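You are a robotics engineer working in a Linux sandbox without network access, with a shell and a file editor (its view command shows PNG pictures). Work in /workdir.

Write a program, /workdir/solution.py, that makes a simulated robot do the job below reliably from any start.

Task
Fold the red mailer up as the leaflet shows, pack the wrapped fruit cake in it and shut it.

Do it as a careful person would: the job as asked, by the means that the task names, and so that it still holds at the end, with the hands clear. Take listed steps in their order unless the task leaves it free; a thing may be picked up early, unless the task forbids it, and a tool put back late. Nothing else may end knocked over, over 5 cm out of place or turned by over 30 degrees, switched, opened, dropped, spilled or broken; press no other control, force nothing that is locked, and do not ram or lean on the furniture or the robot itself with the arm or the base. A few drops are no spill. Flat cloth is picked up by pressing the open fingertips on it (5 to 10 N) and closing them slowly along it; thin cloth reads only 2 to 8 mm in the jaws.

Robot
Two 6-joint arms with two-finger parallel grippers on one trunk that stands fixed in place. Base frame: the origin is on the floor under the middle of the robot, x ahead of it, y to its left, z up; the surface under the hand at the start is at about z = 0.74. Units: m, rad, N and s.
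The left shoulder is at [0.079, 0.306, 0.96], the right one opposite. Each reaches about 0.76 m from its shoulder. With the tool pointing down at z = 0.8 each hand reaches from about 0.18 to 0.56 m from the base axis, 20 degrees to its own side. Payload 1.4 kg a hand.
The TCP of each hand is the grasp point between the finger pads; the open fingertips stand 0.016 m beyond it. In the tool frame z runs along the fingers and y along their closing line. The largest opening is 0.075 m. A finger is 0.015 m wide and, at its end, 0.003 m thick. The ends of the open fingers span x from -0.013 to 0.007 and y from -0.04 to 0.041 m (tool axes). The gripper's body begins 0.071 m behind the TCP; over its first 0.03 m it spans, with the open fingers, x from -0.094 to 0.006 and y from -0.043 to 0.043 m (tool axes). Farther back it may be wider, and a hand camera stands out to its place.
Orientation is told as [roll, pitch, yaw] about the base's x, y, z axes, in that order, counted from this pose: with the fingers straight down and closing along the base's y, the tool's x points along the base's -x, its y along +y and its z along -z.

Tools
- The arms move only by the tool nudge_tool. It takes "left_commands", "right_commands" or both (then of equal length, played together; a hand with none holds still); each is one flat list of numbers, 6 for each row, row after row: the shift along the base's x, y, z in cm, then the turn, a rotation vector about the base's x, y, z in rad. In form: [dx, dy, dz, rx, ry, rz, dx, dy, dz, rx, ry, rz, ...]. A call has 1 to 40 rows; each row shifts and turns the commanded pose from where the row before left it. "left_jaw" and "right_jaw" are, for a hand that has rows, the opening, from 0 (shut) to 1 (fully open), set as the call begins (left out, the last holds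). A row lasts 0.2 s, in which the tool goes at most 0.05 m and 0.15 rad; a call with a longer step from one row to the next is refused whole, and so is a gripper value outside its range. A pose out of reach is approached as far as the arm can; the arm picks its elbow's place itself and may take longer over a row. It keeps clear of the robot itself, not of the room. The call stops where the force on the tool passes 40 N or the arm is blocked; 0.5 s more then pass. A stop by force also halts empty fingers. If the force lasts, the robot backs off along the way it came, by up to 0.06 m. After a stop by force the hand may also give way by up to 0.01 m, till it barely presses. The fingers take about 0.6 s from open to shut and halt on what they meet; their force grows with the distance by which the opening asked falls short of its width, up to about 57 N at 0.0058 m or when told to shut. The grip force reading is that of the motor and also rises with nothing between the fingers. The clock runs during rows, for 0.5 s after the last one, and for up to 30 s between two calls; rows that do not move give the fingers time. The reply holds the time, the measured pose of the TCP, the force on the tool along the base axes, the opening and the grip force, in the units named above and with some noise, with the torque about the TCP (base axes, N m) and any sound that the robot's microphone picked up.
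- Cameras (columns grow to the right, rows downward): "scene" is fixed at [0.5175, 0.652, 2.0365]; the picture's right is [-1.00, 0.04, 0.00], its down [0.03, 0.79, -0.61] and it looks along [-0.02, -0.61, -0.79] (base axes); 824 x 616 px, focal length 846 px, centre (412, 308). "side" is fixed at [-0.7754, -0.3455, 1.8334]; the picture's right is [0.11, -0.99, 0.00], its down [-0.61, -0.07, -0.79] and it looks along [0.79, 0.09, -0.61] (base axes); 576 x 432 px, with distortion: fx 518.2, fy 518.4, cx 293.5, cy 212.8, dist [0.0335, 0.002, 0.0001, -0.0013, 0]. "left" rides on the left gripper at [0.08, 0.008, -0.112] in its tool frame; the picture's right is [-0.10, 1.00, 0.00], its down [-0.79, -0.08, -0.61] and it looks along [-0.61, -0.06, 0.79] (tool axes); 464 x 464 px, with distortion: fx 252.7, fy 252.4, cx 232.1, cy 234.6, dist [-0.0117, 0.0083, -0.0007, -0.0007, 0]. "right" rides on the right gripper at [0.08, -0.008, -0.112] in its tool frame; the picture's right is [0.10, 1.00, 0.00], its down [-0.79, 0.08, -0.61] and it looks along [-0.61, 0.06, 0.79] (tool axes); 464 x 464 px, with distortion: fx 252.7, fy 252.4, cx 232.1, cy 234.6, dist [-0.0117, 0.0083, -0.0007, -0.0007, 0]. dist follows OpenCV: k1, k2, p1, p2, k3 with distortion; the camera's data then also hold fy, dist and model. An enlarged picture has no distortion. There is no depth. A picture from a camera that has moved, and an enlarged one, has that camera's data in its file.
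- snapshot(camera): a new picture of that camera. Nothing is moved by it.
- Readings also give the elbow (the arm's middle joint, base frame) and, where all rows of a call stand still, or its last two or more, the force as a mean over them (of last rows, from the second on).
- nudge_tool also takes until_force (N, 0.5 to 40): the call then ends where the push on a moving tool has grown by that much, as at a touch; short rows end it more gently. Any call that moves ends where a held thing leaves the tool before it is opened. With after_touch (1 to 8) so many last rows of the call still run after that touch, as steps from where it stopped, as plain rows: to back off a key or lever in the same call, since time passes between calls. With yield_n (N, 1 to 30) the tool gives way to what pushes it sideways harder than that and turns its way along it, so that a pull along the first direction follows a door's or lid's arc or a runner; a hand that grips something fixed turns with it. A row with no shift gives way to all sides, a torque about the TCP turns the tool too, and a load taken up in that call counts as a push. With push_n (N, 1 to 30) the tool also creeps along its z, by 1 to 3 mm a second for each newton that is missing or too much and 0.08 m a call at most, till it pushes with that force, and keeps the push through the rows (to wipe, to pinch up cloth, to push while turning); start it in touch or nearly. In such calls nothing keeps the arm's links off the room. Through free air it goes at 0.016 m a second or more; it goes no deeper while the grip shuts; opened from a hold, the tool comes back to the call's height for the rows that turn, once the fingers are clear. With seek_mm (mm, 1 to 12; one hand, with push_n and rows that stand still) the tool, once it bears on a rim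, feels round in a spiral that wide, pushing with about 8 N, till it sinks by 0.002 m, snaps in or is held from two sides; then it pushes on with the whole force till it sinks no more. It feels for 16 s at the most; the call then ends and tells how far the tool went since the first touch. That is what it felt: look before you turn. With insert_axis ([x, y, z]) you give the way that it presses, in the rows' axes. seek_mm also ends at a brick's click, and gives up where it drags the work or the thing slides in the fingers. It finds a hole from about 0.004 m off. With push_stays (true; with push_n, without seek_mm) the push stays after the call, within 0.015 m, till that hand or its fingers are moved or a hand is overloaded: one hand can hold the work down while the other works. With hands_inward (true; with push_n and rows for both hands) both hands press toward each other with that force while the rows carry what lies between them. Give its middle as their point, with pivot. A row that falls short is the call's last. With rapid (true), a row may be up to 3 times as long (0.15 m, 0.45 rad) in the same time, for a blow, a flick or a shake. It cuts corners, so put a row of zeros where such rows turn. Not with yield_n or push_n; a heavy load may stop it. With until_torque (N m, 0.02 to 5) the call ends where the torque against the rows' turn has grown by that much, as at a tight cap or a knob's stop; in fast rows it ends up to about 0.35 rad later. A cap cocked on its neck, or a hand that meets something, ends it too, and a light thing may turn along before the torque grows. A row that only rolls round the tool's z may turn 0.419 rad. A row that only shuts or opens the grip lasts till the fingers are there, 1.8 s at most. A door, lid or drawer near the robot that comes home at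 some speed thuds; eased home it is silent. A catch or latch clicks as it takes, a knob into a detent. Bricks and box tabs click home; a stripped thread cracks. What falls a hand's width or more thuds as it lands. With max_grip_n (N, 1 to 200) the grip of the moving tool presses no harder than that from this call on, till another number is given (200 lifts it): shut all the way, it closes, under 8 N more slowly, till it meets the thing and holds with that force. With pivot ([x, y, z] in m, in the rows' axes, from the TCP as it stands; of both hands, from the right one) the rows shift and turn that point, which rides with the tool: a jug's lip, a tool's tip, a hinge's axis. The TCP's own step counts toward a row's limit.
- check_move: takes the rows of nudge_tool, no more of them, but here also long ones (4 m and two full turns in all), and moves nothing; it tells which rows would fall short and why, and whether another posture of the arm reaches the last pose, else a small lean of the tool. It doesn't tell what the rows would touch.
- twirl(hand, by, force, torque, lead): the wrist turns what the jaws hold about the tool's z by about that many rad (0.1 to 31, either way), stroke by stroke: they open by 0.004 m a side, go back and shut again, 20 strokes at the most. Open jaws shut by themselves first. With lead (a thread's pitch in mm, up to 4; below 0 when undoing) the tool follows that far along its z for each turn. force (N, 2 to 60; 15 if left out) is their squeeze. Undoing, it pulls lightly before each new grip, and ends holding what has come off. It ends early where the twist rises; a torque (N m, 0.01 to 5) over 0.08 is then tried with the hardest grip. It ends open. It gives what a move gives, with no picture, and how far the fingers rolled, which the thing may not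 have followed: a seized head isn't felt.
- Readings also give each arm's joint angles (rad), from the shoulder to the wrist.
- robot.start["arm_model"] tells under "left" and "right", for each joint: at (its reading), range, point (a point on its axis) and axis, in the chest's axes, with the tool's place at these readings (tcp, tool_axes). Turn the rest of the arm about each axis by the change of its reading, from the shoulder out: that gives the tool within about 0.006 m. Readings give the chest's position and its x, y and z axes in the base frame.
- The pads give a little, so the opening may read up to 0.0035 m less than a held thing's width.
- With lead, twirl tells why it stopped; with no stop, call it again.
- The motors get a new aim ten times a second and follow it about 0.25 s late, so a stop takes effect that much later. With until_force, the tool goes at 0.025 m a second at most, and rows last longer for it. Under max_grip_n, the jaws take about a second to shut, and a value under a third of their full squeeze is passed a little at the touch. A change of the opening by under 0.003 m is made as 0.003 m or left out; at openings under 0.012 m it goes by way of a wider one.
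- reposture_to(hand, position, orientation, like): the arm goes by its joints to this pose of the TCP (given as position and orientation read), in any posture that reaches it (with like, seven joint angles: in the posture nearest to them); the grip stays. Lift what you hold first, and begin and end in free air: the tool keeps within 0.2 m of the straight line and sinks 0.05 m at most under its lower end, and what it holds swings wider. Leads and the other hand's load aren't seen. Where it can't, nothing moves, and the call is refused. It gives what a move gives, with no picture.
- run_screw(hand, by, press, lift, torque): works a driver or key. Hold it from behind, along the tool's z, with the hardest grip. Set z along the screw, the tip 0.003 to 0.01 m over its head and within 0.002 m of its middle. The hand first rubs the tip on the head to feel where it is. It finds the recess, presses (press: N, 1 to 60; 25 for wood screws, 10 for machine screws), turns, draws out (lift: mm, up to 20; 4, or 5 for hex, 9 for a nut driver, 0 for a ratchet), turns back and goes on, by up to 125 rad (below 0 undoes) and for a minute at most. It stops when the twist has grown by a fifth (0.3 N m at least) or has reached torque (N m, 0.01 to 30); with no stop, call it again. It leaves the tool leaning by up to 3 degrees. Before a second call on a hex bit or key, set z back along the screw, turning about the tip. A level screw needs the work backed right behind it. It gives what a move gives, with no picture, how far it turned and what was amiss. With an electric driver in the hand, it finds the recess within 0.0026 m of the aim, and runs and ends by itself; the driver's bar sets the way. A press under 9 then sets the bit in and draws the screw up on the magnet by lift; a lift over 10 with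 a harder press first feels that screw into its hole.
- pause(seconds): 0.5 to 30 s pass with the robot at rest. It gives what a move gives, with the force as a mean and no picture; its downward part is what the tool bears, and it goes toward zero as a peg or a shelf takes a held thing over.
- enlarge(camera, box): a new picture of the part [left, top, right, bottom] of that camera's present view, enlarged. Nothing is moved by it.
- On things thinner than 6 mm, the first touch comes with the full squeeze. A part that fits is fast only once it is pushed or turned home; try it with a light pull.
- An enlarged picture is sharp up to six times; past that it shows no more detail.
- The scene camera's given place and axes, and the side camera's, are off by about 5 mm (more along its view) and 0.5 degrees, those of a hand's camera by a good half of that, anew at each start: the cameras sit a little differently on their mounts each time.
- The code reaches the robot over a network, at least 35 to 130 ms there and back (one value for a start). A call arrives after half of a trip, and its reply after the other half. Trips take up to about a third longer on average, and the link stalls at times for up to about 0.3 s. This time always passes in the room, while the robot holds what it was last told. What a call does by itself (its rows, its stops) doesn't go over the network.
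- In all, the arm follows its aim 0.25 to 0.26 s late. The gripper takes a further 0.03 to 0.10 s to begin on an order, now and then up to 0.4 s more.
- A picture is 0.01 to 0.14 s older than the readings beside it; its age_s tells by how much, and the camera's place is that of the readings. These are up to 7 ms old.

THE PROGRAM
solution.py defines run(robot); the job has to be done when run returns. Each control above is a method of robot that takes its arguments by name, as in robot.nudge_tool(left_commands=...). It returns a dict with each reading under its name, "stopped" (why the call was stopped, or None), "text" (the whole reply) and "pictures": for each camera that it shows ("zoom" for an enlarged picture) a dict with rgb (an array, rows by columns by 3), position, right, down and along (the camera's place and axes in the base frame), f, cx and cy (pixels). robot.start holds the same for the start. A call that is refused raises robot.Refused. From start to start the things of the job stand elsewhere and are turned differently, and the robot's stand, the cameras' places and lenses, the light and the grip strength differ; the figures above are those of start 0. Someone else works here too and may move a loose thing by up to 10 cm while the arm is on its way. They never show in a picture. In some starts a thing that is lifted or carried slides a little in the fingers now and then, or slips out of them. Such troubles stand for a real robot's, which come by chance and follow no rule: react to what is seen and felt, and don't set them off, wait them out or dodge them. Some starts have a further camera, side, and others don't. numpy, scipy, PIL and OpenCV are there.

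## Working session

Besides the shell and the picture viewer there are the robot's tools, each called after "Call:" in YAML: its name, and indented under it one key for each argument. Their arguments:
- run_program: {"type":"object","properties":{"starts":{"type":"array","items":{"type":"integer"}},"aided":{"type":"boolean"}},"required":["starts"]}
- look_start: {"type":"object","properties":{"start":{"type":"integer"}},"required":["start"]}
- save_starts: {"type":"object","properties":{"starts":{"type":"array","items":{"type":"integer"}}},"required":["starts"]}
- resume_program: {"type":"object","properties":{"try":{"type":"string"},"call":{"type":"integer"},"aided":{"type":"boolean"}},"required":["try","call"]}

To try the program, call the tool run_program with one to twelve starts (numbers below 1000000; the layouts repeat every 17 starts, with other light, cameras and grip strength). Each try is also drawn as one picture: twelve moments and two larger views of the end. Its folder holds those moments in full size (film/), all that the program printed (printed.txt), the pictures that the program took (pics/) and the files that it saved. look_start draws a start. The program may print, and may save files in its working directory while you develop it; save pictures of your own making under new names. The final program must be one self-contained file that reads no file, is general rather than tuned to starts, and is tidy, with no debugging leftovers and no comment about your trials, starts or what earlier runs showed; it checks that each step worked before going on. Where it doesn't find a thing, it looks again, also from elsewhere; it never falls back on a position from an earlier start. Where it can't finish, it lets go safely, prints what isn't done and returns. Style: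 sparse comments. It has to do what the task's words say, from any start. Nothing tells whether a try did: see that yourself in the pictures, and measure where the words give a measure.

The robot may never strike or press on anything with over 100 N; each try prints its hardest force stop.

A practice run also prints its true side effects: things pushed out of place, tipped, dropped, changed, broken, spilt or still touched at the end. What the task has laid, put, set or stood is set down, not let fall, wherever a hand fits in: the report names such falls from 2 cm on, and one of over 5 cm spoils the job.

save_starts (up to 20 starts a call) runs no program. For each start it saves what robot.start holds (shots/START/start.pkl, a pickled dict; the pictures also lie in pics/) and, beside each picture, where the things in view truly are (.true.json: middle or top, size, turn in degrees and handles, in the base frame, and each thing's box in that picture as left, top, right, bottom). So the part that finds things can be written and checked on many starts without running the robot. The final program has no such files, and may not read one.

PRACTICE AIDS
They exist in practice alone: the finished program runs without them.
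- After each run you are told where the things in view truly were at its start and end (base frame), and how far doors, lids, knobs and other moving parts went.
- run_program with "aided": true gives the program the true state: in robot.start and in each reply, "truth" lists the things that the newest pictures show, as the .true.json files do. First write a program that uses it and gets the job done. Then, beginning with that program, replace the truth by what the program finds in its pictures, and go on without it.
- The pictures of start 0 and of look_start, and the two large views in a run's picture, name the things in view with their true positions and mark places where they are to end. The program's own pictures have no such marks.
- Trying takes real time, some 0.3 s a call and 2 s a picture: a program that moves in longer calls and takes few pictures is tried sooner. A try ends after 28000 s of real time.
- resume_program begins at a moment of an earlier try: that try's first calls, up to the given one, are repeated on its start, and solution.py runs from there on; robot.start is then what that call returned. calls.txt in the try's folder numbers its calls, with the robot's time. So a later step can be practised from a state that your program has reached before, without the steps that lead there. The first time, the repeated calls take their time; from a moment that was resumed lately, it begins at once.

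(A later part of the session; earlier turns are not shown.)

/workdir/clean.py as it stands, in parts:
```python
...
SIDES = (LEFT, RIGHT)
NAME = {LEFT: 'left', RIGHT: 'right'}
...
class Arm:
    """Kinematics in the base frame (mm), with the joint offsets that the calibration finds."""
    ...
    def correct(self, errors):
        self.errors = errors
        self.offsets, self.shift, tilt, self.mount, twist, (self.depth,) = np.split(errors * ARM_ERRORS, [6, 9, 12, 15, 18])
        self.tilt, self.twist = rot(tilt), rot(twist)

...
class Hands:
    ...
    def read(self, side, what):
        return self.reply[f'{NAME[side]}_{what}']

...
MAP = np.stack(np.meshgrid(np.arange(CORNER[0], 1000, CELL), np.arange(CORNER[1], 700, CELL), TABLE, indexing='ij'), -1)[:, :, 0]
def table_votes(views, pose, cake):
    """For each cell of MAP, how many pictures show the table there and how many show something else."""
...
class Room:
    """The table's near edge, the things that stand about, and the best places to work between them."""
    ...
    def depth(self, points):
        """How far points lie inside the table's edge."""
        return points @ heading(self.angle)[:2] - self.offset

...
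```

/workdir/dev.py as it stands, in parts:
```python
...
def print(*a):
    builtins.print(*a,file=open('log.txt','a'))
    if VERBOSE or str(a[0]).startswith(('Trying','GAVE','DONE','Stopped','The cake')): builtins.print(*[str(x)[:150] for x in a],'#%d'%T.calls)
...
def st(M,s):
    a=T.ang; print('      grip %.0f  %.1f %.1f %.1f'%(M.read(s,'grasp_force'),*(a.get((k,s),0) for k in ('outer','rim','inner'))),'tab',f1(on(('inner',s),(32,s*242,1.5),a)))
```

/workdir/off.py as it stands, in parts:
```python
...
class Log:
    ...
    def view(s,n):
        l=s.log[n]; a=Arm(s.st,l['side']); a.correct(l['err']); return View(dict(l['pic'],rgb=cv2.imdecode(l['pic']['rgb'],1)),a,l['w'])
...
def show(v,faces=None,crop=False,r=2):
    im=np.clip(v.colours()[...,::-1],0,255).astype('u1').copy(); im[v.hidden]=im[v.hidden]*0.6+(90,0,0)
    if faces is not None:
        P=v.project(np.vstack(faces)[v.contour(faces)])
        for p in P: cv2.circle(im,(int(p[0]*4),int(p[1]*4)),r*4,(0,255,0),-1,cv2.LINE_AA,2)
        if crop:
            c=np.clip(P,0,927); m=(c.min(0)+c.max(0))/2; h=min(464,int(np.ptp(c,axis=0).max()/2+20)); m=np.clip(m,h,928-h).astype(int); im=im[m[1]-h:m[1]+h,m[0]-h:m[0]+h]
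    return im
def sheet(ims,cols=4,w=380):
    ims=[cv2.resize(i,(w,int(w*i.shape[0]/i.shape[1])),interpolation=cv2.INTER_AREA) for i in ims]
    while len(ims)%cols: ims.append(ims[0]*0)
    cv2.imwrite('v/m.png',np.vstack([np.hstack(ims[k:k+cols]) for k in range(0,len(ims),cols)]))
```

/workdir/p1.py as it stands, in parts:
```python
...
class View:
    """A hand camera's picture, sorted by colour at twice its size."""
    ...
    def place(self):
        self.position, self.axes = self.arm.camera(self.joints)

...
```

Call:
run_program:
  starts: [38,39,23,25,48,37]
  aided: true

```text
start 38: the program ran to its end; ended at 276 s after 173 calls; force stops 0; side effects: none; picture: runs/084_start38/film.png
truly, at the start (base frame, m): red mailer middle [0.393, -0.225, 0.741], turned -137.0 degrees; wrapped fruit cake middle [0.688, -0.159, 0.759], turned 73.0 degrees; red mailer inside top [0.395, -0.228, 0.743], turned -137.0 degrees; red mailer right outer wall middle [0.29, -0.321, 0.741], turned to 0.0 degrees (shut 90.0, open 0.0); red mailer right front ear middle [0.233, -0.248, 0.741], turned to -0.0 degrees (shut 90.0, open 0.0); red mailer right wall top middle [0.265, -0.344, 0.741], turned to 0.0 degrees (shut 90.0, open 0.0); red mailer right inner wall middle [0.239, -0.368, 0.741], turned to 0.0 degrees (shut 90.0, open 0.0); red mailer right back ear middle [0.358, -0.383, 0.741], turned to 0.0 degrees (shut 90.0, open 0.0); red mailer front wall middle [0.33, -0.157, 0.741], turned to 0.0 degrees (shut 90.0, open 0.0); red mailer back wall middle [0.456, -0.294, 0.741], turned to -0.0 degrees (shut 90.0, open 0.0); red mailer right lid wing middle [0.431, -0.443, 0.741], turned to 0.0 degrees (shut 90.0, open 0.0); red mailer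 lid middle [0.518, -0.36, 0.741], turned to -0.0 degrees (shut 90.0, open 0.0); red mailer left front ear middle [0.427, -0.068, 0.741], turned to -0.0 degrees (shut 90.0, open 0.0); red mailer left outer wall middle [0.495, -0.13, 0.741], turned to 0.0 degrees (shut 90.0, open 0.0); red mailer left back ear middle [0.552, -0.202, 0.741], turned to 0.0 degrees (shut 90.0, open 0.0); red mailer left wall top middle [0.521, -0.106, 0.741], turned to 0.0 degrees (shut 90.0, open 0.0)
truly, at the end (base frame, m): red mailer middle [0.38, -0.143, 0.742], turned -117.0 degrees; wrapped fruit cake middle [0.666, 0.16, 0.759], turned -12.0 degrees; red mailer inside top [0.384, -0.145, 0.743], turned -117.0 degrees; red mailer right back ear middle [0.401, -0.303, 0.742], turned to 0.3 degrees (shut 90.0, open 0.0); red mailer left wall top middle [0.461, 0.012, 0.742], turned to -0.2 degrees (shut 90.0, open 0.0); red mailer left inner wall middle [0.477, 0.043, 0.742], turned to 0.2 degrees (shut 90.0, open 0.0); red mailer left front ear middle [0.36, 0.017, 0.742], turned to 0.0 degrees (shut 90.0, open 0.0); red mailer right outer wall middle [0.316, -0.267, 0.742], turned to 0.0 degrees (shut 90.0, open 0.0); red mailer right wall top middle [0.3, -0.298, 0.742], turned to -0.0 degrees (shut 90.0, open 0.0); red mailer left outer wall middle [0.445, -0.019, 0.742], turned to 0.0 degrees (shut 90.0, open 0.0); red mailer right inner wall middle [0.284, -0.329, 0.742], turned to -0.0 degrees (shut 90.0, open 0.0); red mailer right lid wing middle [0.49, -0.335, 0.742], turned to 0.0 degrees (shut 90.0, open 0.0); red mailer left back ear middle [0.523, -0.068, 0.742], turned to 0.1 degrees (shut 90.0, open 0.0); red mailer back wall middle [0.463, -0.186, 0.742], turned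 to -0.0 degrees (shut 90.0, open 0.0); red mailer right front ear middle [0.238, -0.218, 0.742], turned to 0.1 degrees (shut 90.0, open 0.0); red mailer lid middle [0.544, -0.228, 0.742], turned to 0.0 degrees (shut 90.0, open 0.0)
truly, parts that move: red mailer right outer wall turns from 90 (shut) to 0 (open) degrees: 0 at the start, 0 to 0.1 on the way, 0 at the end; red mailer right front ear turns from 90 (shut) to 0 (open) degrees: -0 at the start, -0 to 0.1 on the way, 0.1 at the end; red mailer right wall top turns from 90 (shut) to 0 (open) degrees: 0 at the start, 0 to 0 on the way, -0 at the end; red mailer right inner wall turns from 90 (shut) to 0 (open) degrees: 0 at the start, 0 to 0 on the way, -0 at the end; red mailer right back ear turns from 90 (shut) to 0 (open) degrees: 0 at the start, -0.1 to 0.3 on the way, 0.3 at the end; red mailer front wall turns from 90 (shut) to 0 (open) degrees: 0 at the start, 0 to 0.1 on the way, 0.1 at the end; red mailer back wall turns from 90 (shut) to 0 (open) degrees: -0 at the start, -0.1 to -0 on the way, -0 at the end; red mailer right lid wing turns from 90 (shut) to 0 (open) degrees: 0 at the start, 0 to 0.2 on the way, 0 at the end

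start 39: the program ran to its end; ended at 195 s after 122 calls; force stops 0; side effects: none; picture: runs/084_start39/film.png
truly, at the start (base frame, m): red mailer middle [0.3, -0.205, 0.741], turned -136.0 degrees; wrapped fruit cake middle [0.687, 0.043, 0.759], turned -79.0 degrees; red mailer inside top [0.303, -0.208, 0.743], turned -136.0 degrees; red mailer back wall middle [0.365, -0.273, 0.741], turned to -0.0 degrees (shut 90.0, open 0.0); red mailer right outer wall middle [0.199, -0.302, 0.741], turned to 0.0 degrees (shut 90.0, open 0.0); red mailer right back ear middle [0.268, -0.363, 0.741], turned to 0.0 degrees (shut 90.0, open 0.0); red mailer front wall middle [0.236, -0.138, 0.741], turned to 0.0 degrees (shut 90.0, open 0.0); red mailer right wall top middle [0.174, -0.326, 0.741], turned to 0.0 degrees (shut 90.0, open 0.0); red mailer lid middle [0.428, -0.339, 0.741], turned to -0.0 degrees (shut 90.0, open 0.0); red mailer right front ear middle [0.141, -0.23, 0.741], turned to -0.0 degrees (shut 90.0, open 0.0); red mailer left outer wall middle [0.402, -0.109, 0.741], turned to 0.0 degrees (shut 90.0, open 0.0); red mailer left back ear middle [0.459, -0.18, 0.741], turned to 0.0 degrees (shut 90.0, open 0.0); red mailer right lid wing middle [0.341, -0.423, 0.741], turned to 0.0 degrees (shut 90.0, open 0.0); red mailer right inner wall middle [0.149, -0.349, 0.741], turned to 0.0 degrees (shut 90.0, open 0.0); red mailer left front ear middle [0.333, -0.048, 0.741], turned to -0.0 degrees (shut 90.0, open 0.0); red mailer left wall top middle [0.427, -0.085, 0.741], turned to 0.0 degrees (shut 90.0, open 0.0)
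truly, at the end (base frame, m): red mailer middle [0.365, -0.079, 0.742], turned -117.0 degrees; wrapped fruit cake middle [0.66, 0.111, 0.759], turned -17.0 degrees; red mailer inside top [0.368, -0.08, 0.743], turned -117.0 degrees; red mailer right back ear middle [0.386, -0.238, 0.742], turned to 0.3 degrees (shut 90.0, open 0.0); red mailer left wall top middle [0.445, 0.077, 0.742], turned to -0.1 degrees (shut 90.0, open 0.0); red mailer left inner wall middle [0.46, 0.108, 0.742], turned to 0.1 degrees (shut 90.0, open 0.0); red mailer left outer wall middle [0.429, 0.046, 0.742], turned to 0.0 degrees (shut 90.0, open 0.0); red mailer right wall top middle [0.285, -0.234, 0.742], turned to 0.0 degrees (shut 90.0, open 0.0); red mailer right outer wall middle [0.301, -0.203, 0.742], turned to 0.0 degrees (shut 90.0, open 0.0); red mailer right inner wall middle [0.269, -0.265, 0.742], turned to 0.0 degrees (shut 90.0, open 0.0); red mailer left front ear middle [0.344, 0.081, 0.742], turned to 0.0 degrees (shut 90.0, open 0.0); red mailer right lid wing middle [0.475, -0.27, 0.742], turned to 0.0 degrees (shut 90.0, open 0.0); red mailer left back ear middle [0.507, -0.003, 0.742], turned to 0.0 degrees (shut 90.0, open 0.0); red mailer back wall middle [0.448, -0.121, 0.742], turned to -0.0 degrees (shut 90.0, open 0.0); red mailer right front ear middle [0.223, -0.155, 0.742], turned to 0.1 degrees (shut 90.0, open 0.0); red mailer lid middle [0.529, -0.163, 0.742], turned to 0.0 degrees (shut 90.0, open 0.0)
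truly, parts that move: red mailer back wall turns from 90 (shut) to 0 (open) degrees: -0 at the start, -0 to -0 on the way, -0 at the end; red mailer right outer wall turns from 90 (shut) to 0 (open) degrees: 0 at the start, 0 to 0 on the way, 0 at the end; red mailer right back ear turns from 90 (shut) to 0 (open) degrees: 0 at the start, 0 to 0.3 on the way, 0.3 at the end; red mailer front wall turns from 90 (shut) to 0 (open) degrees: 0 at the start, 0 to 0.2 on the way, 0.2 at the end; red mailer right wall top turns from 90 (shut) to 0 (open) degrees: 0 at the start, 0 to 0 on the way, 0 at the end; red mailer lid turns from 90 (shut) to 0 (open) degrees: -0 at the start, -0 to -0 on the way, 0 at the end; red mailer right front ear turns from 90 (shut) to 0 (open) degrees: -0 at the start, -0 to 0.2 on the way, 0.1 at the end; red mailer left outer wall turns from 90 (shut) to 0 (open) degrees: 0 at the start, -0.1 to 0.2 on the way, 0 at the end

start 23: the program ran to its end; ended at 164 s after 103 calls; force stops 0; side effects: none; picture: runs/084_start23/film.png
truly, at the start (base frame, m): red mailer middle [0.331, -0.074, 0.741], turned -118.0 degrees; wrapped fruit cake middle [0.676, 0.014, 0.759], turned -59.0 degrees; red mailer inside top [0.335, -0.076, 0.743], turned -118.0 degrees; red mailer right back ear middle [0.349, -0.234, 0.741], turned to 0.0 degrees (shut 90.0, open 0.0); red mailer right outer wall middle [0.265, -0.197, 0.741], turned to 0.0 degrees (shut 90.0, open 0.0); red mailer right wall top middle [0.248, -0.227, 0.741], turned to 0.0 degrees (shut 90.0, open 0.0); red mailer back wall middle [0.413, -0.118, 0.741], turned to -0.0 degrees (shut 90.0, open 0.0); red mailer right lid wing middle [0.437, -0.268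, 0.741], turned to 0.0 degrees (shut 90.0, open 0.0); red mailer right inner wall middle [0.232, -0.258, 0.741], turned to 0.0 degrees (shut 90.0, open 0.0); red mailer lid middle [0.494, -0.162, 0.741], turned to -0.0 degrees (shut 90.0, open 0.0); red mailer right front ear middle [0.188, -0.146, 0.741], turned to -0.0 degrees (shut 90.0, open 0.0); red mailer front wall middle [0.25, -0.03, 0.741], turned to 0.0 degrees (shut 90.0, open 0.0); red mailer tuck flap middle [0.571, -0.204, 0.741], turned to -0.0 degrees (shut 90.0, open 0.0); red mailer left back ear middle [0.475, -0.001, 0.741], turned to 0.0 degrees (shut 90.0, open 0.0); red mailer left lid wing middle [0.552, -0.056, 0.741], turned to 0.0 degrees (shut 90.0, open 0.0); red mailer left outer wall middle [0.398, 0.049, 0.741], turned to 0.0 degrees (shut 90.0, open 0.0)
truly, at the end (base frame, m): red mailer middle [0.357, -0.019, 0.742], turned -117.0 degrees; wrapped fruit cake middle [0.643, 0.203, 0.759], turned -9.0 degrees; red mailer inside top [0.36, -0.021, 0.743], turned -117.0 degrees; red mailer right back ear middle [0.379, -0.178, 0.742], turned to 0.2 degrees (shut 90.0, open 0.0); red mailer left inner wall middle [0.45, 0.168, 0.742], turned to 0.1 degrees (shut 90.0, open 0.0); red mailer left wall top middle [0.435, 0.138, 0.742], turned to -0.0 degrees (shut 90.0, open 0.0); red mailer left outer wall middle [0.419, 0.106, 0.742], turned to -0.0 degrees (shut 90.0, open 0.0); red mailer left front ear middle [0.334, 0.141, 0.742], turned to -0.0 degrees (shut 90.0, open 0.0); red mailer right outer wall middle [0.294, -0.144, 0.742], turned to 0.0 degrees (shut 90.0, open 0.0); red mailer right wall top middle [0.278, -0.175, 0.742], turned to 0.0 degrees (shut 90.0, open 0.0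); red mailer right lid wing middle [0.468, -0.21, 0.742], turned to 0.0 degrees (shut 90.0, open 0.0); red mailer right inner wall middle [0.263, -0.206, 0.742], turned to 0.0 degrees (shut 90.0, open 0.0); red mailer left back ear middle [0.498, 0.058, 0.742], turned to 0.0 degrees (shut 90.0, open 0.0); red mailer back wall middle [0.44, -0.061, 0.742], turned to -0.0 degrees (shut 90.0, open 0.0); red mailer lid middle [0.521, -0.102, 0.742], turned to 0.0 degrees (shut 90.0, open 0.0); red mailer right front ear middle [0.215, -0.096, 0.742], turned to 0.1 degrees (shut 90.0, open 0.0)
truly, parts that move: red mailer right back ear turns from 90 (shut) to 0 (open) degrees: 0 at the start, 0 to 0.2 on the way, 0.2 at the end; red mailer right outer wall turns from 90 (shut) to 0 (open) degrees: 0 at the start, 0 to 0 on the way, 0 at the end; red mailer right wall top turns from 90 (shut) to 0 (open) degrees: 0 at the start, 0 to 0 on the way, 0 at the end; red mailer back wall turns from 90 (shut) to 0 (open) degrees: -0 at the start, -0 to -0 on the way, -0 at the end; red mailer right lid wing turns from 90 (shut) to 0 (open) degrees: 0 at the start, 0 to 0 on the way, 0 at the end; red mailer right inner wall turns from 90 (shut) to 0 (open) degrees: 0 at the start, 0 to 0 on the way, 0 at the end; red mailer lid turns from 90 (shut) to 0 (open) degrees: -0 at the start, -0 to -0 on the way, 0 at the end; red mailer right front ear turns from 90 (shut) to 0 (open) degrees: -0 at the start, -0 to 0.1 on the way, 0.1 at the end

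start 25: the program ran to its end; ended at 196 s after 122 calls; force stops 0; side effects: none; picture: runs/084_start25/film.png
truly, at the start (base frame, m): red mailer middle [0.315, -0.165, 0.741], turned -131.0 degrees; wrapped fruit cake middle [0.61, 0.103, 0.759], turned -93.0 degrees; red mailer inside top [0.318, -0.168, 0.743], turned -131.0 degrees; red mailer right back ear middle [0.298, -0.325, 0.741], turned to 0.0 degrees (shut 90.0, open 0.0); red mailer right outer wall middle [0.224, -0.271, 0.741], turned to 0.0 degrees (shut 90.0, open 0.0); red mailer back wall middle [0.386, -0.226, 0.741], turned to -0.0 degrees (shut 90.0, open 0.0); red mailer right wall top middle [0.201, -0.297, 0.741], turned to 0.0 degrees (shut 90.0, open 0.0); red mailer right inner wall middle [0.179, -0.323, 0.741], turned to 0.0 degrees (shut 90.0, open 0.0); red mailer right lid wing middle [0.377, -0.377, 0.741], turned to 0.0 degrees (shut 90.0, open 0.0); red mailer right front ear middle [0.159, -0.205, 0.741], turned to -0.0 degrees (shut 90.0, open 0.0); red mailer lid middle [0.455, -0.285, 0.741], turned to -0.0 degrees (shut 90.0, open 0.0); red mailer front wall middle [0.245, -0.104, 0.741], turned to 0.0 degrees (shut 90.0, open 0.0); red mailer left back ear middle [0.471, -0.125, 0.741], turned to 0.0 degrees (shut 90.0, open 0.0); red mailer left outer wall middle [0.407, -0.059, 0.741], turned to 0.0 degrees (shut 90.0, open 0.0); red mailer tuck flap middle [0.521, -0.343, 0.741], turned to -0.0 degrees (shut 90.0, open 0.0); red mailer left lid wing middle [0.534, -0.195, 0.741], turned to 0.0 degrees (shut 90.0, open 0.0)
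truly, at the end (base frame, m): red mailer middle [0.364, -0.015, 0.741], turned -118.0 degrees; wrapped fruit cake middle [0.646, 0.202, 0.759], turned -9.0 degrees; red mailer inside top [0.368, -0.016, 0.743], turned -118.0 degrees; red mailer left inner wall middle [0.462, 0.17, 0.742], turned to 0.2 degrees (shut 90.0, open 0.0); red mailer left wall top middle [0.446, 0.14, 0.742], turned to -0.2 degrees (shut 90.0, open 0.0); red mailer right back ear middle [0.384, -0.174, 0.742], turned to 0.3 degrees (shut 90.0, open 0.0); red mailer left outer wall middle [0.43, 0.109, 0.742], turned to 0.0 degrees (shut 90.0, open 0.0); red mailer left front ear middle [0.345, 0.145, 0.742], turned to -0.0 degrees (shut 90.0, open 0.0); red mailer right outer wall middle [0.299, -0.138, 0.742], turned to 0.0 degrees (shut 90.0, open 0.0); red mailer right wall top middle [0.283, -0.169, 0.742], turned to -0.0 degrees (shut 90.0, open 0.0); red mailer right lid wing middle [0.472, -0.208, 0.742], turned to 0.0 degrees (shut 90.0, open 0.0); red mailer right inner wall middle [0.267, -0.2, 0.742], turned to 0.0 degrees (shut 90.0, open 0.0); red mailer left back ear middle [0.507, 0.06, 0.742], turned to 0.1 degrees (shut 90.0, open 0.0); red mailer back wall middle [0.447, -0.058, 0.741], turned to -0.0 degrees (shut 90.0, open 0.0); red mailer lid middle [0.528, -0.101, 0.742], turned to 0.0 degrees (shut 90.0, open 0.0); red mailer right front ear middle [0.221, -0.089, 0.742], turned to 0.1 degrees (shut 90.0, open 0.0)
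truly, parts that move: red mailer right back ear turns from 90 (shut) to 0 (open) degrees: 0 at the start, 0 to 0.3 on the way, 0.3 at the end; red mailer right outer wall turns from 90 (shut) to 0 (open) degrees: 0 at the start, 0 to 0.1 on the way, 0 at the end; red mailer back wall turns from 90 (shut) to 0 (open) degrees: -0 at the start, -0.1 to -0 on the way, -0 at the end; red mailer right wall top turns from 90 (shut) to 0 (open) degrees: 0 at the start, 0 to 0 on the way, -0 at the end; red mailer right inner wall turns from 90 (shut) to 0 (open) degrees: 0 at the start, 0 to 0 on the way, 0 at the end; red mailer right lid wing turns from 90 (shut) to 0 (open) degrees: 0 at the start, 0 to 0.4 on the way, 0 at the end; red mailer right front ear turns from 90 (shut) to 0 (open) degrees: -0 at the start, -0 to 0.1 on the way, 0.1 at the end; red mailer lid turns from 90 (shut) to 0 (open) degrees: -0 at the start, -0 to -0 on the way, 0 at the end

start 48: the program ran to its end; ended at 206 s after 122 calls; force stops 0; side effects: none; picture: runs/084_start48/film.png
truly, at the start (base frame, m): red mailer middle [0.388, -0.013, 0.741], turned -112.0 degrees; wrapped fruit cake middle [0.745, 0.204, 0.759], turned -23.0 degrees; red mailer inside top [0.391, -0.015, 0.743], turned -112.0 degrees; red mailer right front ear middle [0.253, -0.101, 0.741], turned to -0.0 degrees (shut 90.0, open 0.0); red mailer right outer wall middle [0.334, -0.143, 0.741], turned to 0.0 degrees (shut 90.0, open 0.0); red mailer right wall top middle [0.321, -0.175, 0.741], turned to 0.0 degrees (shut 90.0, open 0.0); red mailer front wall middle [0.302, 0.022, 0.741], turned to 0.0 degrees (shut 90.0, open 0.0); red mailer right inner wall middle [0.308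, -0.207, 0.741], turned to 0.0 degrees (shut 90.0, open 0.0); red mailer right back ear middle [0.422, -0.17, 0.741], turned to 0.0 degrees (shut 90.0, open 0.0); red mailer back wall middle [0.474, -0.048, 0.741], turned to -0.0 degrees (shut 90.0, open 0.0); red mailer left front ear middle [0.353, 0.144, 0.741], turned to -0.0 degrees (shut 90.0, open 0.0); red mailer left outer wall middle [0.441, 0.116, 0.741], turned to 0.0 degrees (shut 90.0, open 0.0); red mailer right lid wing middle [0.513, -0.195, 0.741], turned to 0.0 degrees (shut 90.0, open 0.0); red mailer lid middle [0.558, -0.083, 0.741], turned to -0.0 degrees (shut 90.0, open 0.0); red mailer left wall top middle [0.454, 0.149, 0.741], turned to 0.0 degrees (shut 90.0, open 0.0); red mailer left back ear middle [0.523, 0.075, 0.741], turned to 0.0 degrees (shut 90.0, open 0.0)
truly, at the end (base frame, m): red mailer middle [0.362, -0.075, 0.742], turned -111.0 degrees; wrapped fruit cake middle [0.656, -0.312, 0.759], turned -1.0 degrees; red mailer inside top [0.366, -0.077, 0.743], turned -111.0 degrees; red mailer left wall top middle [0.424, 0.088, 0.742], turned to 0.4 degrees (shut 90.0, open 0.0); red mailer left inner wall middle [0.436, 0.12, 0.742], turned to 0.0 degrees (shut 90.0, open 0.0); red mailer left outer wall middle [0.411, 0.056, 0.741], turned to -0.0 degrees (shut 90.0, open 0.0); red mailer right back ear middle [0.401, -0.232, 0.742], turned to 0.4 degrees (shut 90.0, open 0.0); red mailer right wall top middle [0.3, -0.239, 0.742], turned to -0.0 degrees (shut 90.0, open 0.0); red mailer right outer wall middle [0.313, -0.206, 0.742], turned to 0.1 degrees (shut 90.0, open 0.0); red mailer right inner wall middle [0.288, -0.271, 0.742], turned to -0.0 degrees (shut 90.0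, open 0.0); red mailer left back ear middle [0.494, 0.016, 0.742], turned to 0.3 degrees (shut 90.0, open 0.0); red mailer left front ear middle [0.323, 0.081, 0.742], turned to 0.0 degrees (shut 90.0, open 0.0); red mailer right lid wing middle [0.493, -0.254, 0.742], turned to 0.3 degrees (shut 90.0, open 0.0); leaflet middle [0.33, -0.499, 0.873], turned -137.0 degrees; red mailer back wall middle [0.449, -0.108, 0.741], turned to -0.0 degrees (shut 90.0, open 0.0); red mailer right front ear middle [0.229, -0.167, 0.742], turned to 0.3 degrees (shut 90.0, open 0.0)
truly, parts that move: red mailer right front ear turns from 90 (shut) to 0 (open) degrees: -0 at the start, -0 to 0.3 on the way, 0.3 at the end; red mailer right outer wall turns from 90 (shut) to 0 (open) degrees: 0 at the start, 0 to 0.1 on the way, 0.1 at the end; red mailer right wall top turns from 90 (shut) to 0 (open) degrees: 0 at the start, 0 to 0 on the way, -0 at the end; red mailer front wall turns from 90 (shut) to 0 (open) degrees: 0 at the start, 0 to 0.2 on the way, 0.2 at the end; red mailer right inner wall turns from 90 (shut) to 0 (open) degrees: 0 at the start, 0 to 0 on the way, -0 at the end; red mailer right back ear turns from 90 (shut) to 0 (open) degrees: 0 at the start, 0 to 0.4 on the way, 0.4 at the end; red mailer back wall turns from 90 (shut) to 0 (open) degrees: -0 at the start, -0 to -0 on the way, -0 at the end; red mailer left front ear turns from 90 (shut) to 0 (open) degrees: -0 at the start, -0 to -0 on the way, 0 at the end

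start 37: the program ran to its end; ended at 204 s after 134 calls; force stops 0; side effects: none; picture: runs/084_start37/film.png
truly, at the start (base frame, m): red mailer middle [0.341, -0.158, 0.741], turned -166.0 degrees; wrapped fruit cake middle [0.635, 0.112, 0.759], turned 115.0 degrees; red mailer inside top [0.342, -0.162, 0.743], turned -166.0 degrees; red mailer back wall middle [0.364, -0.248, 0.741], turned to -0.0 degrees (shut 90.0, open 0.0); red mailer right back ear middle [0.235, -0.279, 0.741], turned to 0.0 degrees (shut 90.0, open 0.0); red mailer right outer wall middle [0.205, -0.192, 0.741], turned to 0.0 degrees (shut 90.0, open 0.0); red mailer lid middle [0.386, -0.337, 0.741], turned to -0.0 degrees (shut 90.0, open 0.0); red mailer right lid wing middle [0.27, -0.367, 0.741], turned to 0.0 degrees (shut 90.0, open 0.0); red mailer right wall top middle [0.171, -0.201, 0.741], turned to 0.0 degrees (shut 90.0, open 0.0); red mailer right inner wall middle [0.138, -0.209, 0.741], turned to 0.0 degrees (shut 90.0, open 0.0); red mailer front wall middle [0.318, -0.068, 0.741], turned to 0.0 degrees (shut 90.0, open 0.0); red mailer right front ear middle [0.19, -0.102, 0.741], turned to -0.0 degrees (shut 90.0, open 0.0); red mailer left back ear middle [0.492, -0.214, 0.741], turned to 0.0 degrees (shut 90.0, open 0.0); red mailer tuck flap middle [0.408, -0.422, 0.741], turned to -0.0 degrees (shut 90.0, open 0.0); red mailer left lid wing middle [0.503, -0.308, 0.741], turned to 0.0 degrees (shut 90.0, open 0.0); red mailer left outer wall middle [0.476, -0.123, 0.741], turned to 0.0 degrees (shut 90.0, open 0.0)
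truly, at the end (base frame, m): red mailer middle [0.366, -0.077, 0.742], turned -123.0 degrees; wrapped fruit cake middle [0.648, 0.13, 0.759], turned 165.0 degrees; red mailer inside top [0.37, -0.079, 0.743], turned -123.0 degrees; red mailer left wall top middle [0.461, 0.07, 0.742], turned to -0.1 degrees (shut 90.0, open 0.0); red mailer right back ear middle [0.372, -0.238, 0.742], turned to 0.3 degrees (shut 90.0, open 0.0); red mailer left inner wall middle [0.48, 0.099, 0.742], turned to 0.1 degrees (shut 90.0, open 0.0); red mailer left front ear middle [0.361, 0.084, 0.742], turned to 0.2 degrees (shut 90.0, open 0.0); red mailer left outer wall middle [0.442, 0.041, 0.742], turned to 0.0 degrees (shut 90.0, open 0.0); red mailer right wall top middle [0.272, -0.224, 0.742], turned to 0.0 degrees (shut 90.0, open 0.0); red mailer right outer wall middle [0.291, -0.195, 0.742], turned to 0.0 degrees (shut 90.0, open 0.0); red mailer right inner wall middle [0.253, -0.253, 0.742], turned to 0.0 degrees (shut 90.0, open 0.0); red mailer right lid wing middle [0.457, -0.278, 0.742], turned to 0.0 degrees (shut 90.0, open 0.0); red mailer left back ear middle [0.515, -0.015, 0.742], turned to 0.4 degrees (shut 90.0, open 0.0); red mailer back wall middle [0.445, -0.127, 0.742], turned to -0.0 degrees (shut 90.0, open 0.0); red mailer front wall middle [0.288, -0.027, 0.742], turned to 0.2 degrees (shut 90.0, open 0.0); red mailer right front ear middle [0.218, -0.139, 0.742], turned to 0.1 degrees (shut 90.0, open 0.0)
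truly, parts that move: red mailer back wall turns from 90 (shut) to 0 (open) degrees: -0 at the start, -0 to -0 on the way, -0 at the end; red mailer right back ear turns from 90 (shut) to 0 (open) degrees: 0 at the start, 0 to 0.3 on the way, 0.3 at the end; red mailer right outer wall turns from 90 (shut) to 0 (open) degrees: 0 at the start, 0 to 0 on the way, 0 at the end; red mailer lid turns from 90 (shut) to 0 (open) degrees: -0 at the start, -0 to -0 on the way, 0 at the end; red mailer right lid wing turns from 90 (shut) to 0 (open) degrees: 0 at the start, 0 to 0.2 on the way, 0 at the end; red mailer right wall top turns from 90 (shut) to 0 (open) degrees: 0 at the start, 0 to 0 on the way, 0 at the end; red mailer right inner wall turns from 90 (shut) to 0 (open) degrees: 0 at the start, 0 to 0 on the way, 0 at the end; red mailer front wall turns from 90 (shut) to 0 (open) degrees: 0 at the start, 0 to 0.2 on the way, 0.2 at the end
```

```bash
cd /workdir && for r in 48 38 39 23 25 37; do echo "== $r"; grep -v "touch\|press\|^cal\|memory" runs/084_start$r/log.txt | cut -c1-170; done
```

```text
== 48
   cake [726 209 -23][-3.1 1.5 0.3]
room 0.0 184 [350 -78 -20] [356 81 24] [356 81 24]
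> park_cake #30 t50
   cake [730 208 -23][1.3 0.4 -0.2]
   cake [730 208 -23][1.0 0.6 -0.1]
   shifted l[-10 -311 35] e[2 1 3] F[4 -2 -3] w54.9 box[-244 -341 1]/0 cake[6 -305 15]/4
   left cake l[-45 -318 108] e[-3 1 -2] F[-2 1 0] w75.0 cake[6 -305 15]/0
look #55 bad 0.038 [371 -11 -22] err [-1.1 -0.2 0.1]
   cake [619 -74 -8][2.4 0.8 -0.1]
> park_cake #55 t93
   cake [620 -74 -8][3.7 0.4 -0.4]
   shifted r[63 -227 35] e[2 -2 3] F[1 1 -3] w55.0 cake[60 -228 7]/0
   left cake r[33 -228 109] e[-2 1 -1] F[4 1 -1] w75.0 cake[55 -229 7]/0
look #78 bad 0.000 [371 -11 -22] err [-1.1 -0.5 0.1]
   cake [646 -307 -6][5.2 1.6 -5.6]
> slide #78 t138
   dragged l[371 -6 2] e[-4 1 0] F[3 5 11] w0.0 r[493 -211 -1] e[-5 -5 -4] F[3 3 10] w0.0 box[351 -60 -21]/0
look #100 bad 0.000 [352 -62 -21] err [1.0 -1.6 -0.0]
   cake [642 -309 -1][1.1 0.1 -0.6]
> slide #100 t172
   dragged l[395 51 2] e[-3 -2 -1] F[2 4 11] w0.0 r[496 -212 -1] e[-3 -6 -3] F[1 4 8] w0.0 box[347 -72 -21]/0
look #122 bad 0.000 [348 -74 -20] err [1.4 -1.8 0.4]
   cake [642 -308 -1][0.9 0.3 -0.5]
== 38
   cake [687 -161 73][-0.9 1.4 0.1]
room -45.5 251 [377 -141 -26] [416 -108 2] [416 -108 2]
> park_cake #30 t49
   cake [694 -162 73][5.8 0.4 0.2]
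   cake [694 -162 73][5.9 0.4 0.3]
   raked r[-32 29 34] e[1 -8 4] F[0 -3 0] w0.0 box[-150 269 -120]/0 cake[8 54 -27]/0
   cake [643 -139 45][-2.1 -0.3 -0.0]
look #57 bad 0.000 [393 -226 -48] err [0.9 -0.1 -0.0]
   cake [644 -138 45][-1.2 -0.0 -0.0]
> park_cake #57 t88
   cake [648 -135 46][2.5 3.5 0.5]
   cake [648 -135 46][2.6 3.6 0.4]
   shifted r[82 154 34] e[0 0 2] F[4 0 -4] w55.1 cake[77 154 -44]/1
   left cake r[62 173 109] e[0 0 -1] F[4 1 0] w75.1 cake[75 155 -43]/0
look #82 bad 0.000 [393 -226 -48] err [0.7 -0.0 0.0]
   cake [589 26 2][-0.1 -1.5 -0.4]
> park_cake #82 t131
   cake [590 29 2][1.0 1.9 -0.4]
   cake [589 26 2][0.0 -1.1 -0.6]
   shifted l[86 129 33] e[-1 0 1] F[-3 2 -3] w55.1 cake[87 129 -14]/1
   left cake l[64 137 108] e[2 1 -2] F[4 -1 0] w75.1 cake[84 128 -14]/0
look #107 bad 0.000 [393 -226 -48] err [0.6 -0.1 0.0]
   cake [666 155 -13][-2.9 -1.9 -0.8]
> slide #107 t174
   dragged l[470 47 1] e[2 1 -4] F[3 -4 7] w0.0 r[393 -295 3] e[-9 6 0] F[-1 -2 12] w0.0 box[389 -165 -32]/0
look #129 bad 0.000 [389 -165 -32] err [0.6 0.1 0.0]
   cake [667 154 -13][-2.0 -2.1 -0.4]
> slide #129 t209
   dragged l[480 41 -1] e[12 -5 -3] F[3 -3 13] w0.0 r[496 -335 2] e[-3 -1 -1] F[-2 -5 11] w0.0 box[383 -148 -29]/0
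look #151 bad 0.000 [383 -148 -29] err [0.2 -0.4 -0.0]
   cake [667 155 -13][-2.1 -2.0 -0.1]
> slide #151 t242
   dragged l[474 44 0] e[6 -2 -3] F[4 -3 14] w0.0 r[498 -334 2] e[-2 0 0] F[-1 -6 12] w0.0 box[380 -144 -28]/0
look #173 bad 0.000 [381 -144 -28] err [1.1 -0.4 -0.1]
   cake [667 154 -13][-1.8 -2.2 -0.4]
== 39
   cake [683 74 102][-8.0 8.4 -0.6]
room -43.0 202 [377 -57 -26] [395 -45 0] [395 -45 0]
> park_cake #30 t49
   cake [682 75 102][-8.7 8.8 0.2]
   raked l[36 27 34] e[1 -6 4] F[-1 -2 1] w0.0 box[-179 421 -147]/0 cake[-19 39 -154]/0
   cake [645 56 -52][-3.5 7.6 -0.0]
look #55 bad 0.000 [309 -191 -45] err [-0.1 -0.8 0.2]
   cake [642 50 -51][-6.7 1.7 0.6]
> park_cake #55 t86
   cake [642 54 -51][-6.3 6.0 0.7]
   shifted l[-61 64 29] e[-2 -3 -3] F[1 1 -5] w55.0 cake[-48 67 35]/0
   left cake l[-85 48 110] e[0 1 0] F[2 1 0] w75.0 cake[-49 66 35]/0
look #78 bad 0.000 [309 -191 -45] err [0.1 -0.9 0.2]
   cake None
> slide #78 t124
   dragged l[468 132 -1] e[-1 2 -5] F[2 -5 9] w0.0 r[507 -242 0] e[7 8 -2] F[1 -2 11] w0.0 box[363 -86 -24]/0
look #100 bad 0.000 [361 -86 -23] err [-1.6 0.4 0.9]
   cake [656 137 -15][-6.2 3.7 0.6]
> slide #100 t161
   dragged l[464 136 0] e[-5 6 -2] F[-5 -3 9] w0.0 r[497 -246 1] e[-3 4 -2] F[0 -3 12] w0.0 box[372 -63 -26]/0
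look #122 bad 0.000 [369 -62 -25] err [-2.1 1.0 0.8]
   cake [657 137 -16][-6.0 4.1 0.2]
== 23
   cake [679 -1 -61][-2.1 2.2 0.1]
room -46.5 153 [371 -15 -28] [392 -6 0] [392 -6 0]
> park_cake #30 t50
   cake [680 -1 -60][-1.3 2.6 0.6]
   drawn l[-116 -49 24] e[-2 0 -5] F[1 1 -2] w55.1 box[-103 -340 30]/0 cake[-61 -51 -1]/1
   left cake l[-148 -48 118] e[0 1 -1] F[1 2 0] w74.9
   cake [604 27 -60][-0.8 -0.4 1.0]
look #58 bad 0.000 [334 -80 -30] err [1.0 -0.4 0.0]
   cake [605 27 -60][0.2 -0.6 0.8]
> park_cake #58 t91
   cake [605 27 -60][-0.2 0.2 0.6]
   shifted l[-117 123 35] e[0 -1 3] F[-2 -2 -2] w55.1 cake[-112 122 49]/0
   left cake l[-132 106 109] e[1 1 -1] F[2 2 -1] w74.9
look #81 bad 0.000 [334 -80 -30] err [0.6 -0.4 0.1]
   cake [650 184 -11][-4.5 -2.4 0.4]
> slide #81 t130
   dragged l[470 176 -1] e[1 7 -3] F[-3 -3 8] w0.0 r[480 -209 1] e[-7 3 -2] F[-3 -3 8] w0.0 box[361 -25 -29]/0
look #103 bad 0.000 [360 -24 -28] err [-0.8 1.0 1.0]
   cake [651 189 -10][-3.9 2.5 1.3]
== 25
   cake [615 99 -94][2.2 0.4 -0.1]
room -45.5 154 [371 -9 -28] [392 0 0] [392 0 0]
> park_cake #30 t50
   cake [615 97 -94][2.2 -2.1 -0.4]
   raked l[-36 -28 34] e[1 6 4] F[1 4 0] w0.0 box[283 -281 52]/0 cake[8 -50 28]/0
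   cake [566 93 -65][0.6 0.8 0.2]
look #55 bad 0.000 [317 -167 -41] err [1.2 -1.3 0.2]
   cake [565 88 -66][0.3 -4.1 0.1]
> park_cake #55 t86
   cake [566 90 -66][0.4 -2.6 -0.1]
   shifted l[-61 126 32] e[1 -1 0] F[1 0 -2] w55.0 cake[-61 124 56]/0
   left cake l[-75 105 109] e[1 0 -1] F[0 -1 -1] w75.0 cake[-63 122 56]/0
look #78 bad 0.000 [316 -168 -41] err [1.0 -1.5 0.1]
   cake [651 192 -10][0.8 -5.2 -0.7]
> slide #78 t126
   dragged l[471 171 1] e[2 -3 -1] F[1 -6 12] w0.0 r[489 -162 1] e[-11 -5 -1] F[-3 -5 11] w0.0 box[359 -40 -31]/0
look #100 bad 0.000 [360 -38 -30] err [0.6 0.2 -0.5]
   cake [652 197 -11][1.5 -0.4 -1.4]
> slide #100 t162
   dragged l[470 175 1] e[1 1 -1] F[1 -5 14] w0.0 r[481 -205 2] e[-6 1 0] F[-3 -5 8] w0.0 box[366 -17 -29]/0
look #122 bad 0.000 [368 -16 -29] err [1.6 0.9 0.1]
   cake [652 197 -10][1.7 -0.6 -0.6]
== 37
   cake [640 145 -63][3.7 3.2 -0.3]
room -42.5 207 [377 -60 -26] [401 -42 2] [401 -42 2]
> park_cake #30 t49
   cake [710 90 -61][3.8 -4.7 -0.7]
   cake [712 98 -61][5.3 3.5 -0.5]
   cake [712 98 -61][6.0 3.0 -0.5]
   drawn l[-116 -57 27] e[-3 1 -5] F[2 2 0] w55.1 box[35 -429 -12]/0 cake[-54 -59 -179]/0
   left cake l[-151 -59 119] e[-2 -1 -2] F[2 2 0] w74.9
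   cake [636 123 -61][2.4 6.8 -1.1]
look #65 bad 0.003 [356 -144 -73] err [0.7 -1.2 0.1]
   cake [637 120 -62][3.8 4.1 -2.0]
> park_cake #65 t96
   cake [636 114 -61][2.9 -2.1 -1.0]
   cake [637 114 -61][3.3 -2.3 -0.8]
   shifted l[-32 38 31] e[-3 0 -1] F[-4 -3 -4] w55.1 cake[-33 35 -132]/1
   left cake l[-49 21 109] e[-2 2 -1] F[3 2 -1] w74.9 cake[-35 32 -131]/0
look #90 bad 0.003 [355 -143 -73] err [0.0 -1.0 0.2]
   cake [649 157 -14][0.4 -2.9 -1.5]
> slide #90 t135
   dragged l[473 128 3] e[4 1 -2] F[3 -3 8] w0.0 r[502 -204 1] e[-10 -1 -1] F[-4 -4 12] w0.0 box[377 -62 -36]/0
look #112 bad 0.000 [377 -62 -36] err [0.9 -0.2 0.1]
   cake [650 162 -13][2.2 2.1 -0.4]
> slide #112 t171
   dragged l[477 124 2] e[9 -3 -1] F[5 -3 13] w0.0 r[492 -254 1] e[-8 -1 -1] F[-5 -3 10] w0.0 box[377 -60 -30]/0
look #134 bad 0.000 [378 -60 -30] err [1.3 0.2 0.2]
   cake [650 161 -13][2.1 1.6 -0.3]
```

View /workdir/runs/084_start48/film.png

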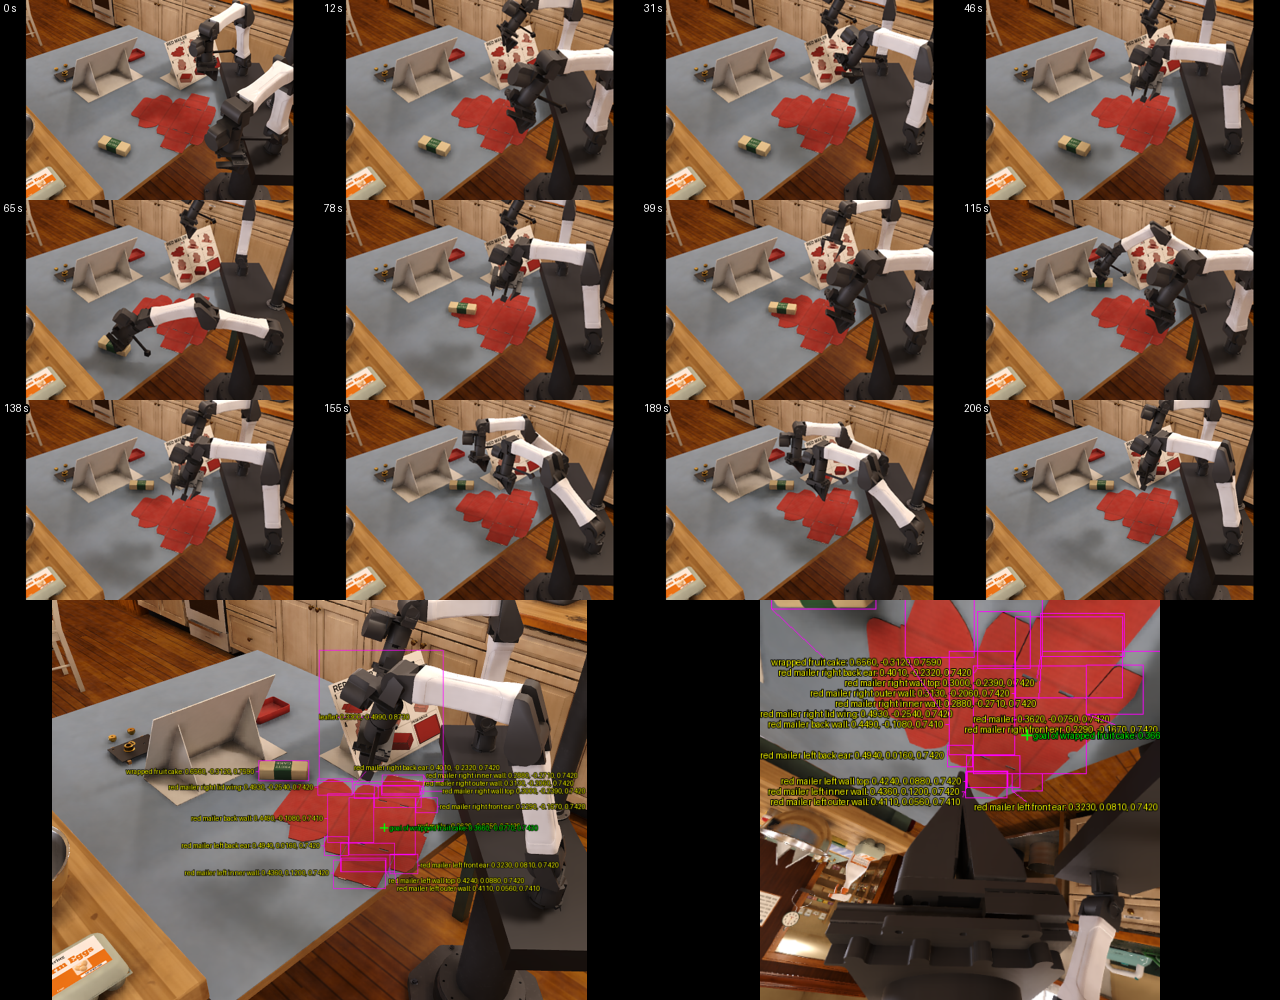

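```bash
cd /workdir && cat t38.py; python3 t38.py 084_start48 083_start31
```

```text
exec(open('off.py').read())
ims=[]
for run in sys.argv[1:]:
    L=Log(run); S=[m[2] for m in L.marks if m[0]=='state'][0]; ns=[n for n in L.cakes[0][1] if n>=0]; V=[]
    for n in ns:
        v=L.view(n); v.arm.correct(S['err'][L.log[n]['side']]); v.place(); V.append(v)
    cake=L.cakes[0][4]; r=Room(*table_votes(V,S['pose'],cake),S['pose'],cake); F=r.clear(MAP[...,:2])
    need=r.needed(S['pose'],{k:r.goals[k] for k in ('edge','flat')}); lat=r.needed(r.home,{'work':r.home})
    sh={s:Arm(L.st,s).points[0] for s in SIDES}
    im=np.zeros((*F.shape,3),'u1')+200; im[lat(MAP[...,:2])<0]=(200,230,170); im[need(MAP[...,:2])<0]=(160,160,250); im[F<0]=60; im[r.depth(MAP[...,:2])<0]//=2
    im=cv2.resize(im,None,fx=2,fy=2,interpolation=0)
    def poly(P,c): cv2.polylines(im,[np.int32((P-CORNER)[:,::-1]/2)],True,c,1)
    poly(placed(CAKE_OUTLINE,cake)[0],(0,0,0)); s,g=r.parking(cake,need,lat,sh); poly(placed(CAKE_OUTLINE,g)[0],(0,120,0)); print(run,s,g,r.home,r.angle,'%.0f'%r.offset)
    ims.append(im[::-1,::-1])
sheet(ims,4,400)
084_start48 1 [688.  286.   -1.3] [431.  69.   2.] -44.5 143
083_start31 1 [688.  286.   -1.3] [431.  69.   2.] -45.0 140
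```

```bash
cd /workdir && cat > t45.py <<'E'
exec(open('off.py').read())
def survey_views(L):
    S=[m[2] for m in L.marks if m[0]=='state'][0]; V=[]
    for s in SIDES:
        a=Arm(L.st,s); a.correct(S['err'][s]); V.append(View(L.st['pictures'][NAME[s]],a,75))
    for n in L.cakes[0][1]:
        if n>=0: v=L.view(n); v.arm.correct(S['err'][L.log[n]['side']]); v.place(); V.append(v)
    return S,V
if __name__=='__main__':
  ims=[]
  for run in sys.argv[1:]:
    L=Log(run); S,V=survey_views(L); cake=L.cakes[0][4]
    for W in (V,V[2:]):
        yes,no=table_votes(W,S['pose'],cake); r=Room(yes,no,S['pose'],cake); print(r.angle,r.offset)
        im=np.dstack([no*0,np.clip(yes*60,0,255),np.clip(no*60,0,255)]).astype('u1'); im[np.abs(r.depth(MAP[...,:2]))<3]=255; ims.append(cv2.resize(im[::-1,::-1],(700,700),interpolation=0))
    ims+=[show(v) for v in V[:2]]
  sheet(ims,4,450)
E
python3 t45.py 084_start48
```

```text
0.0 184.16666666666666
-44.5 142.92755924817214
```

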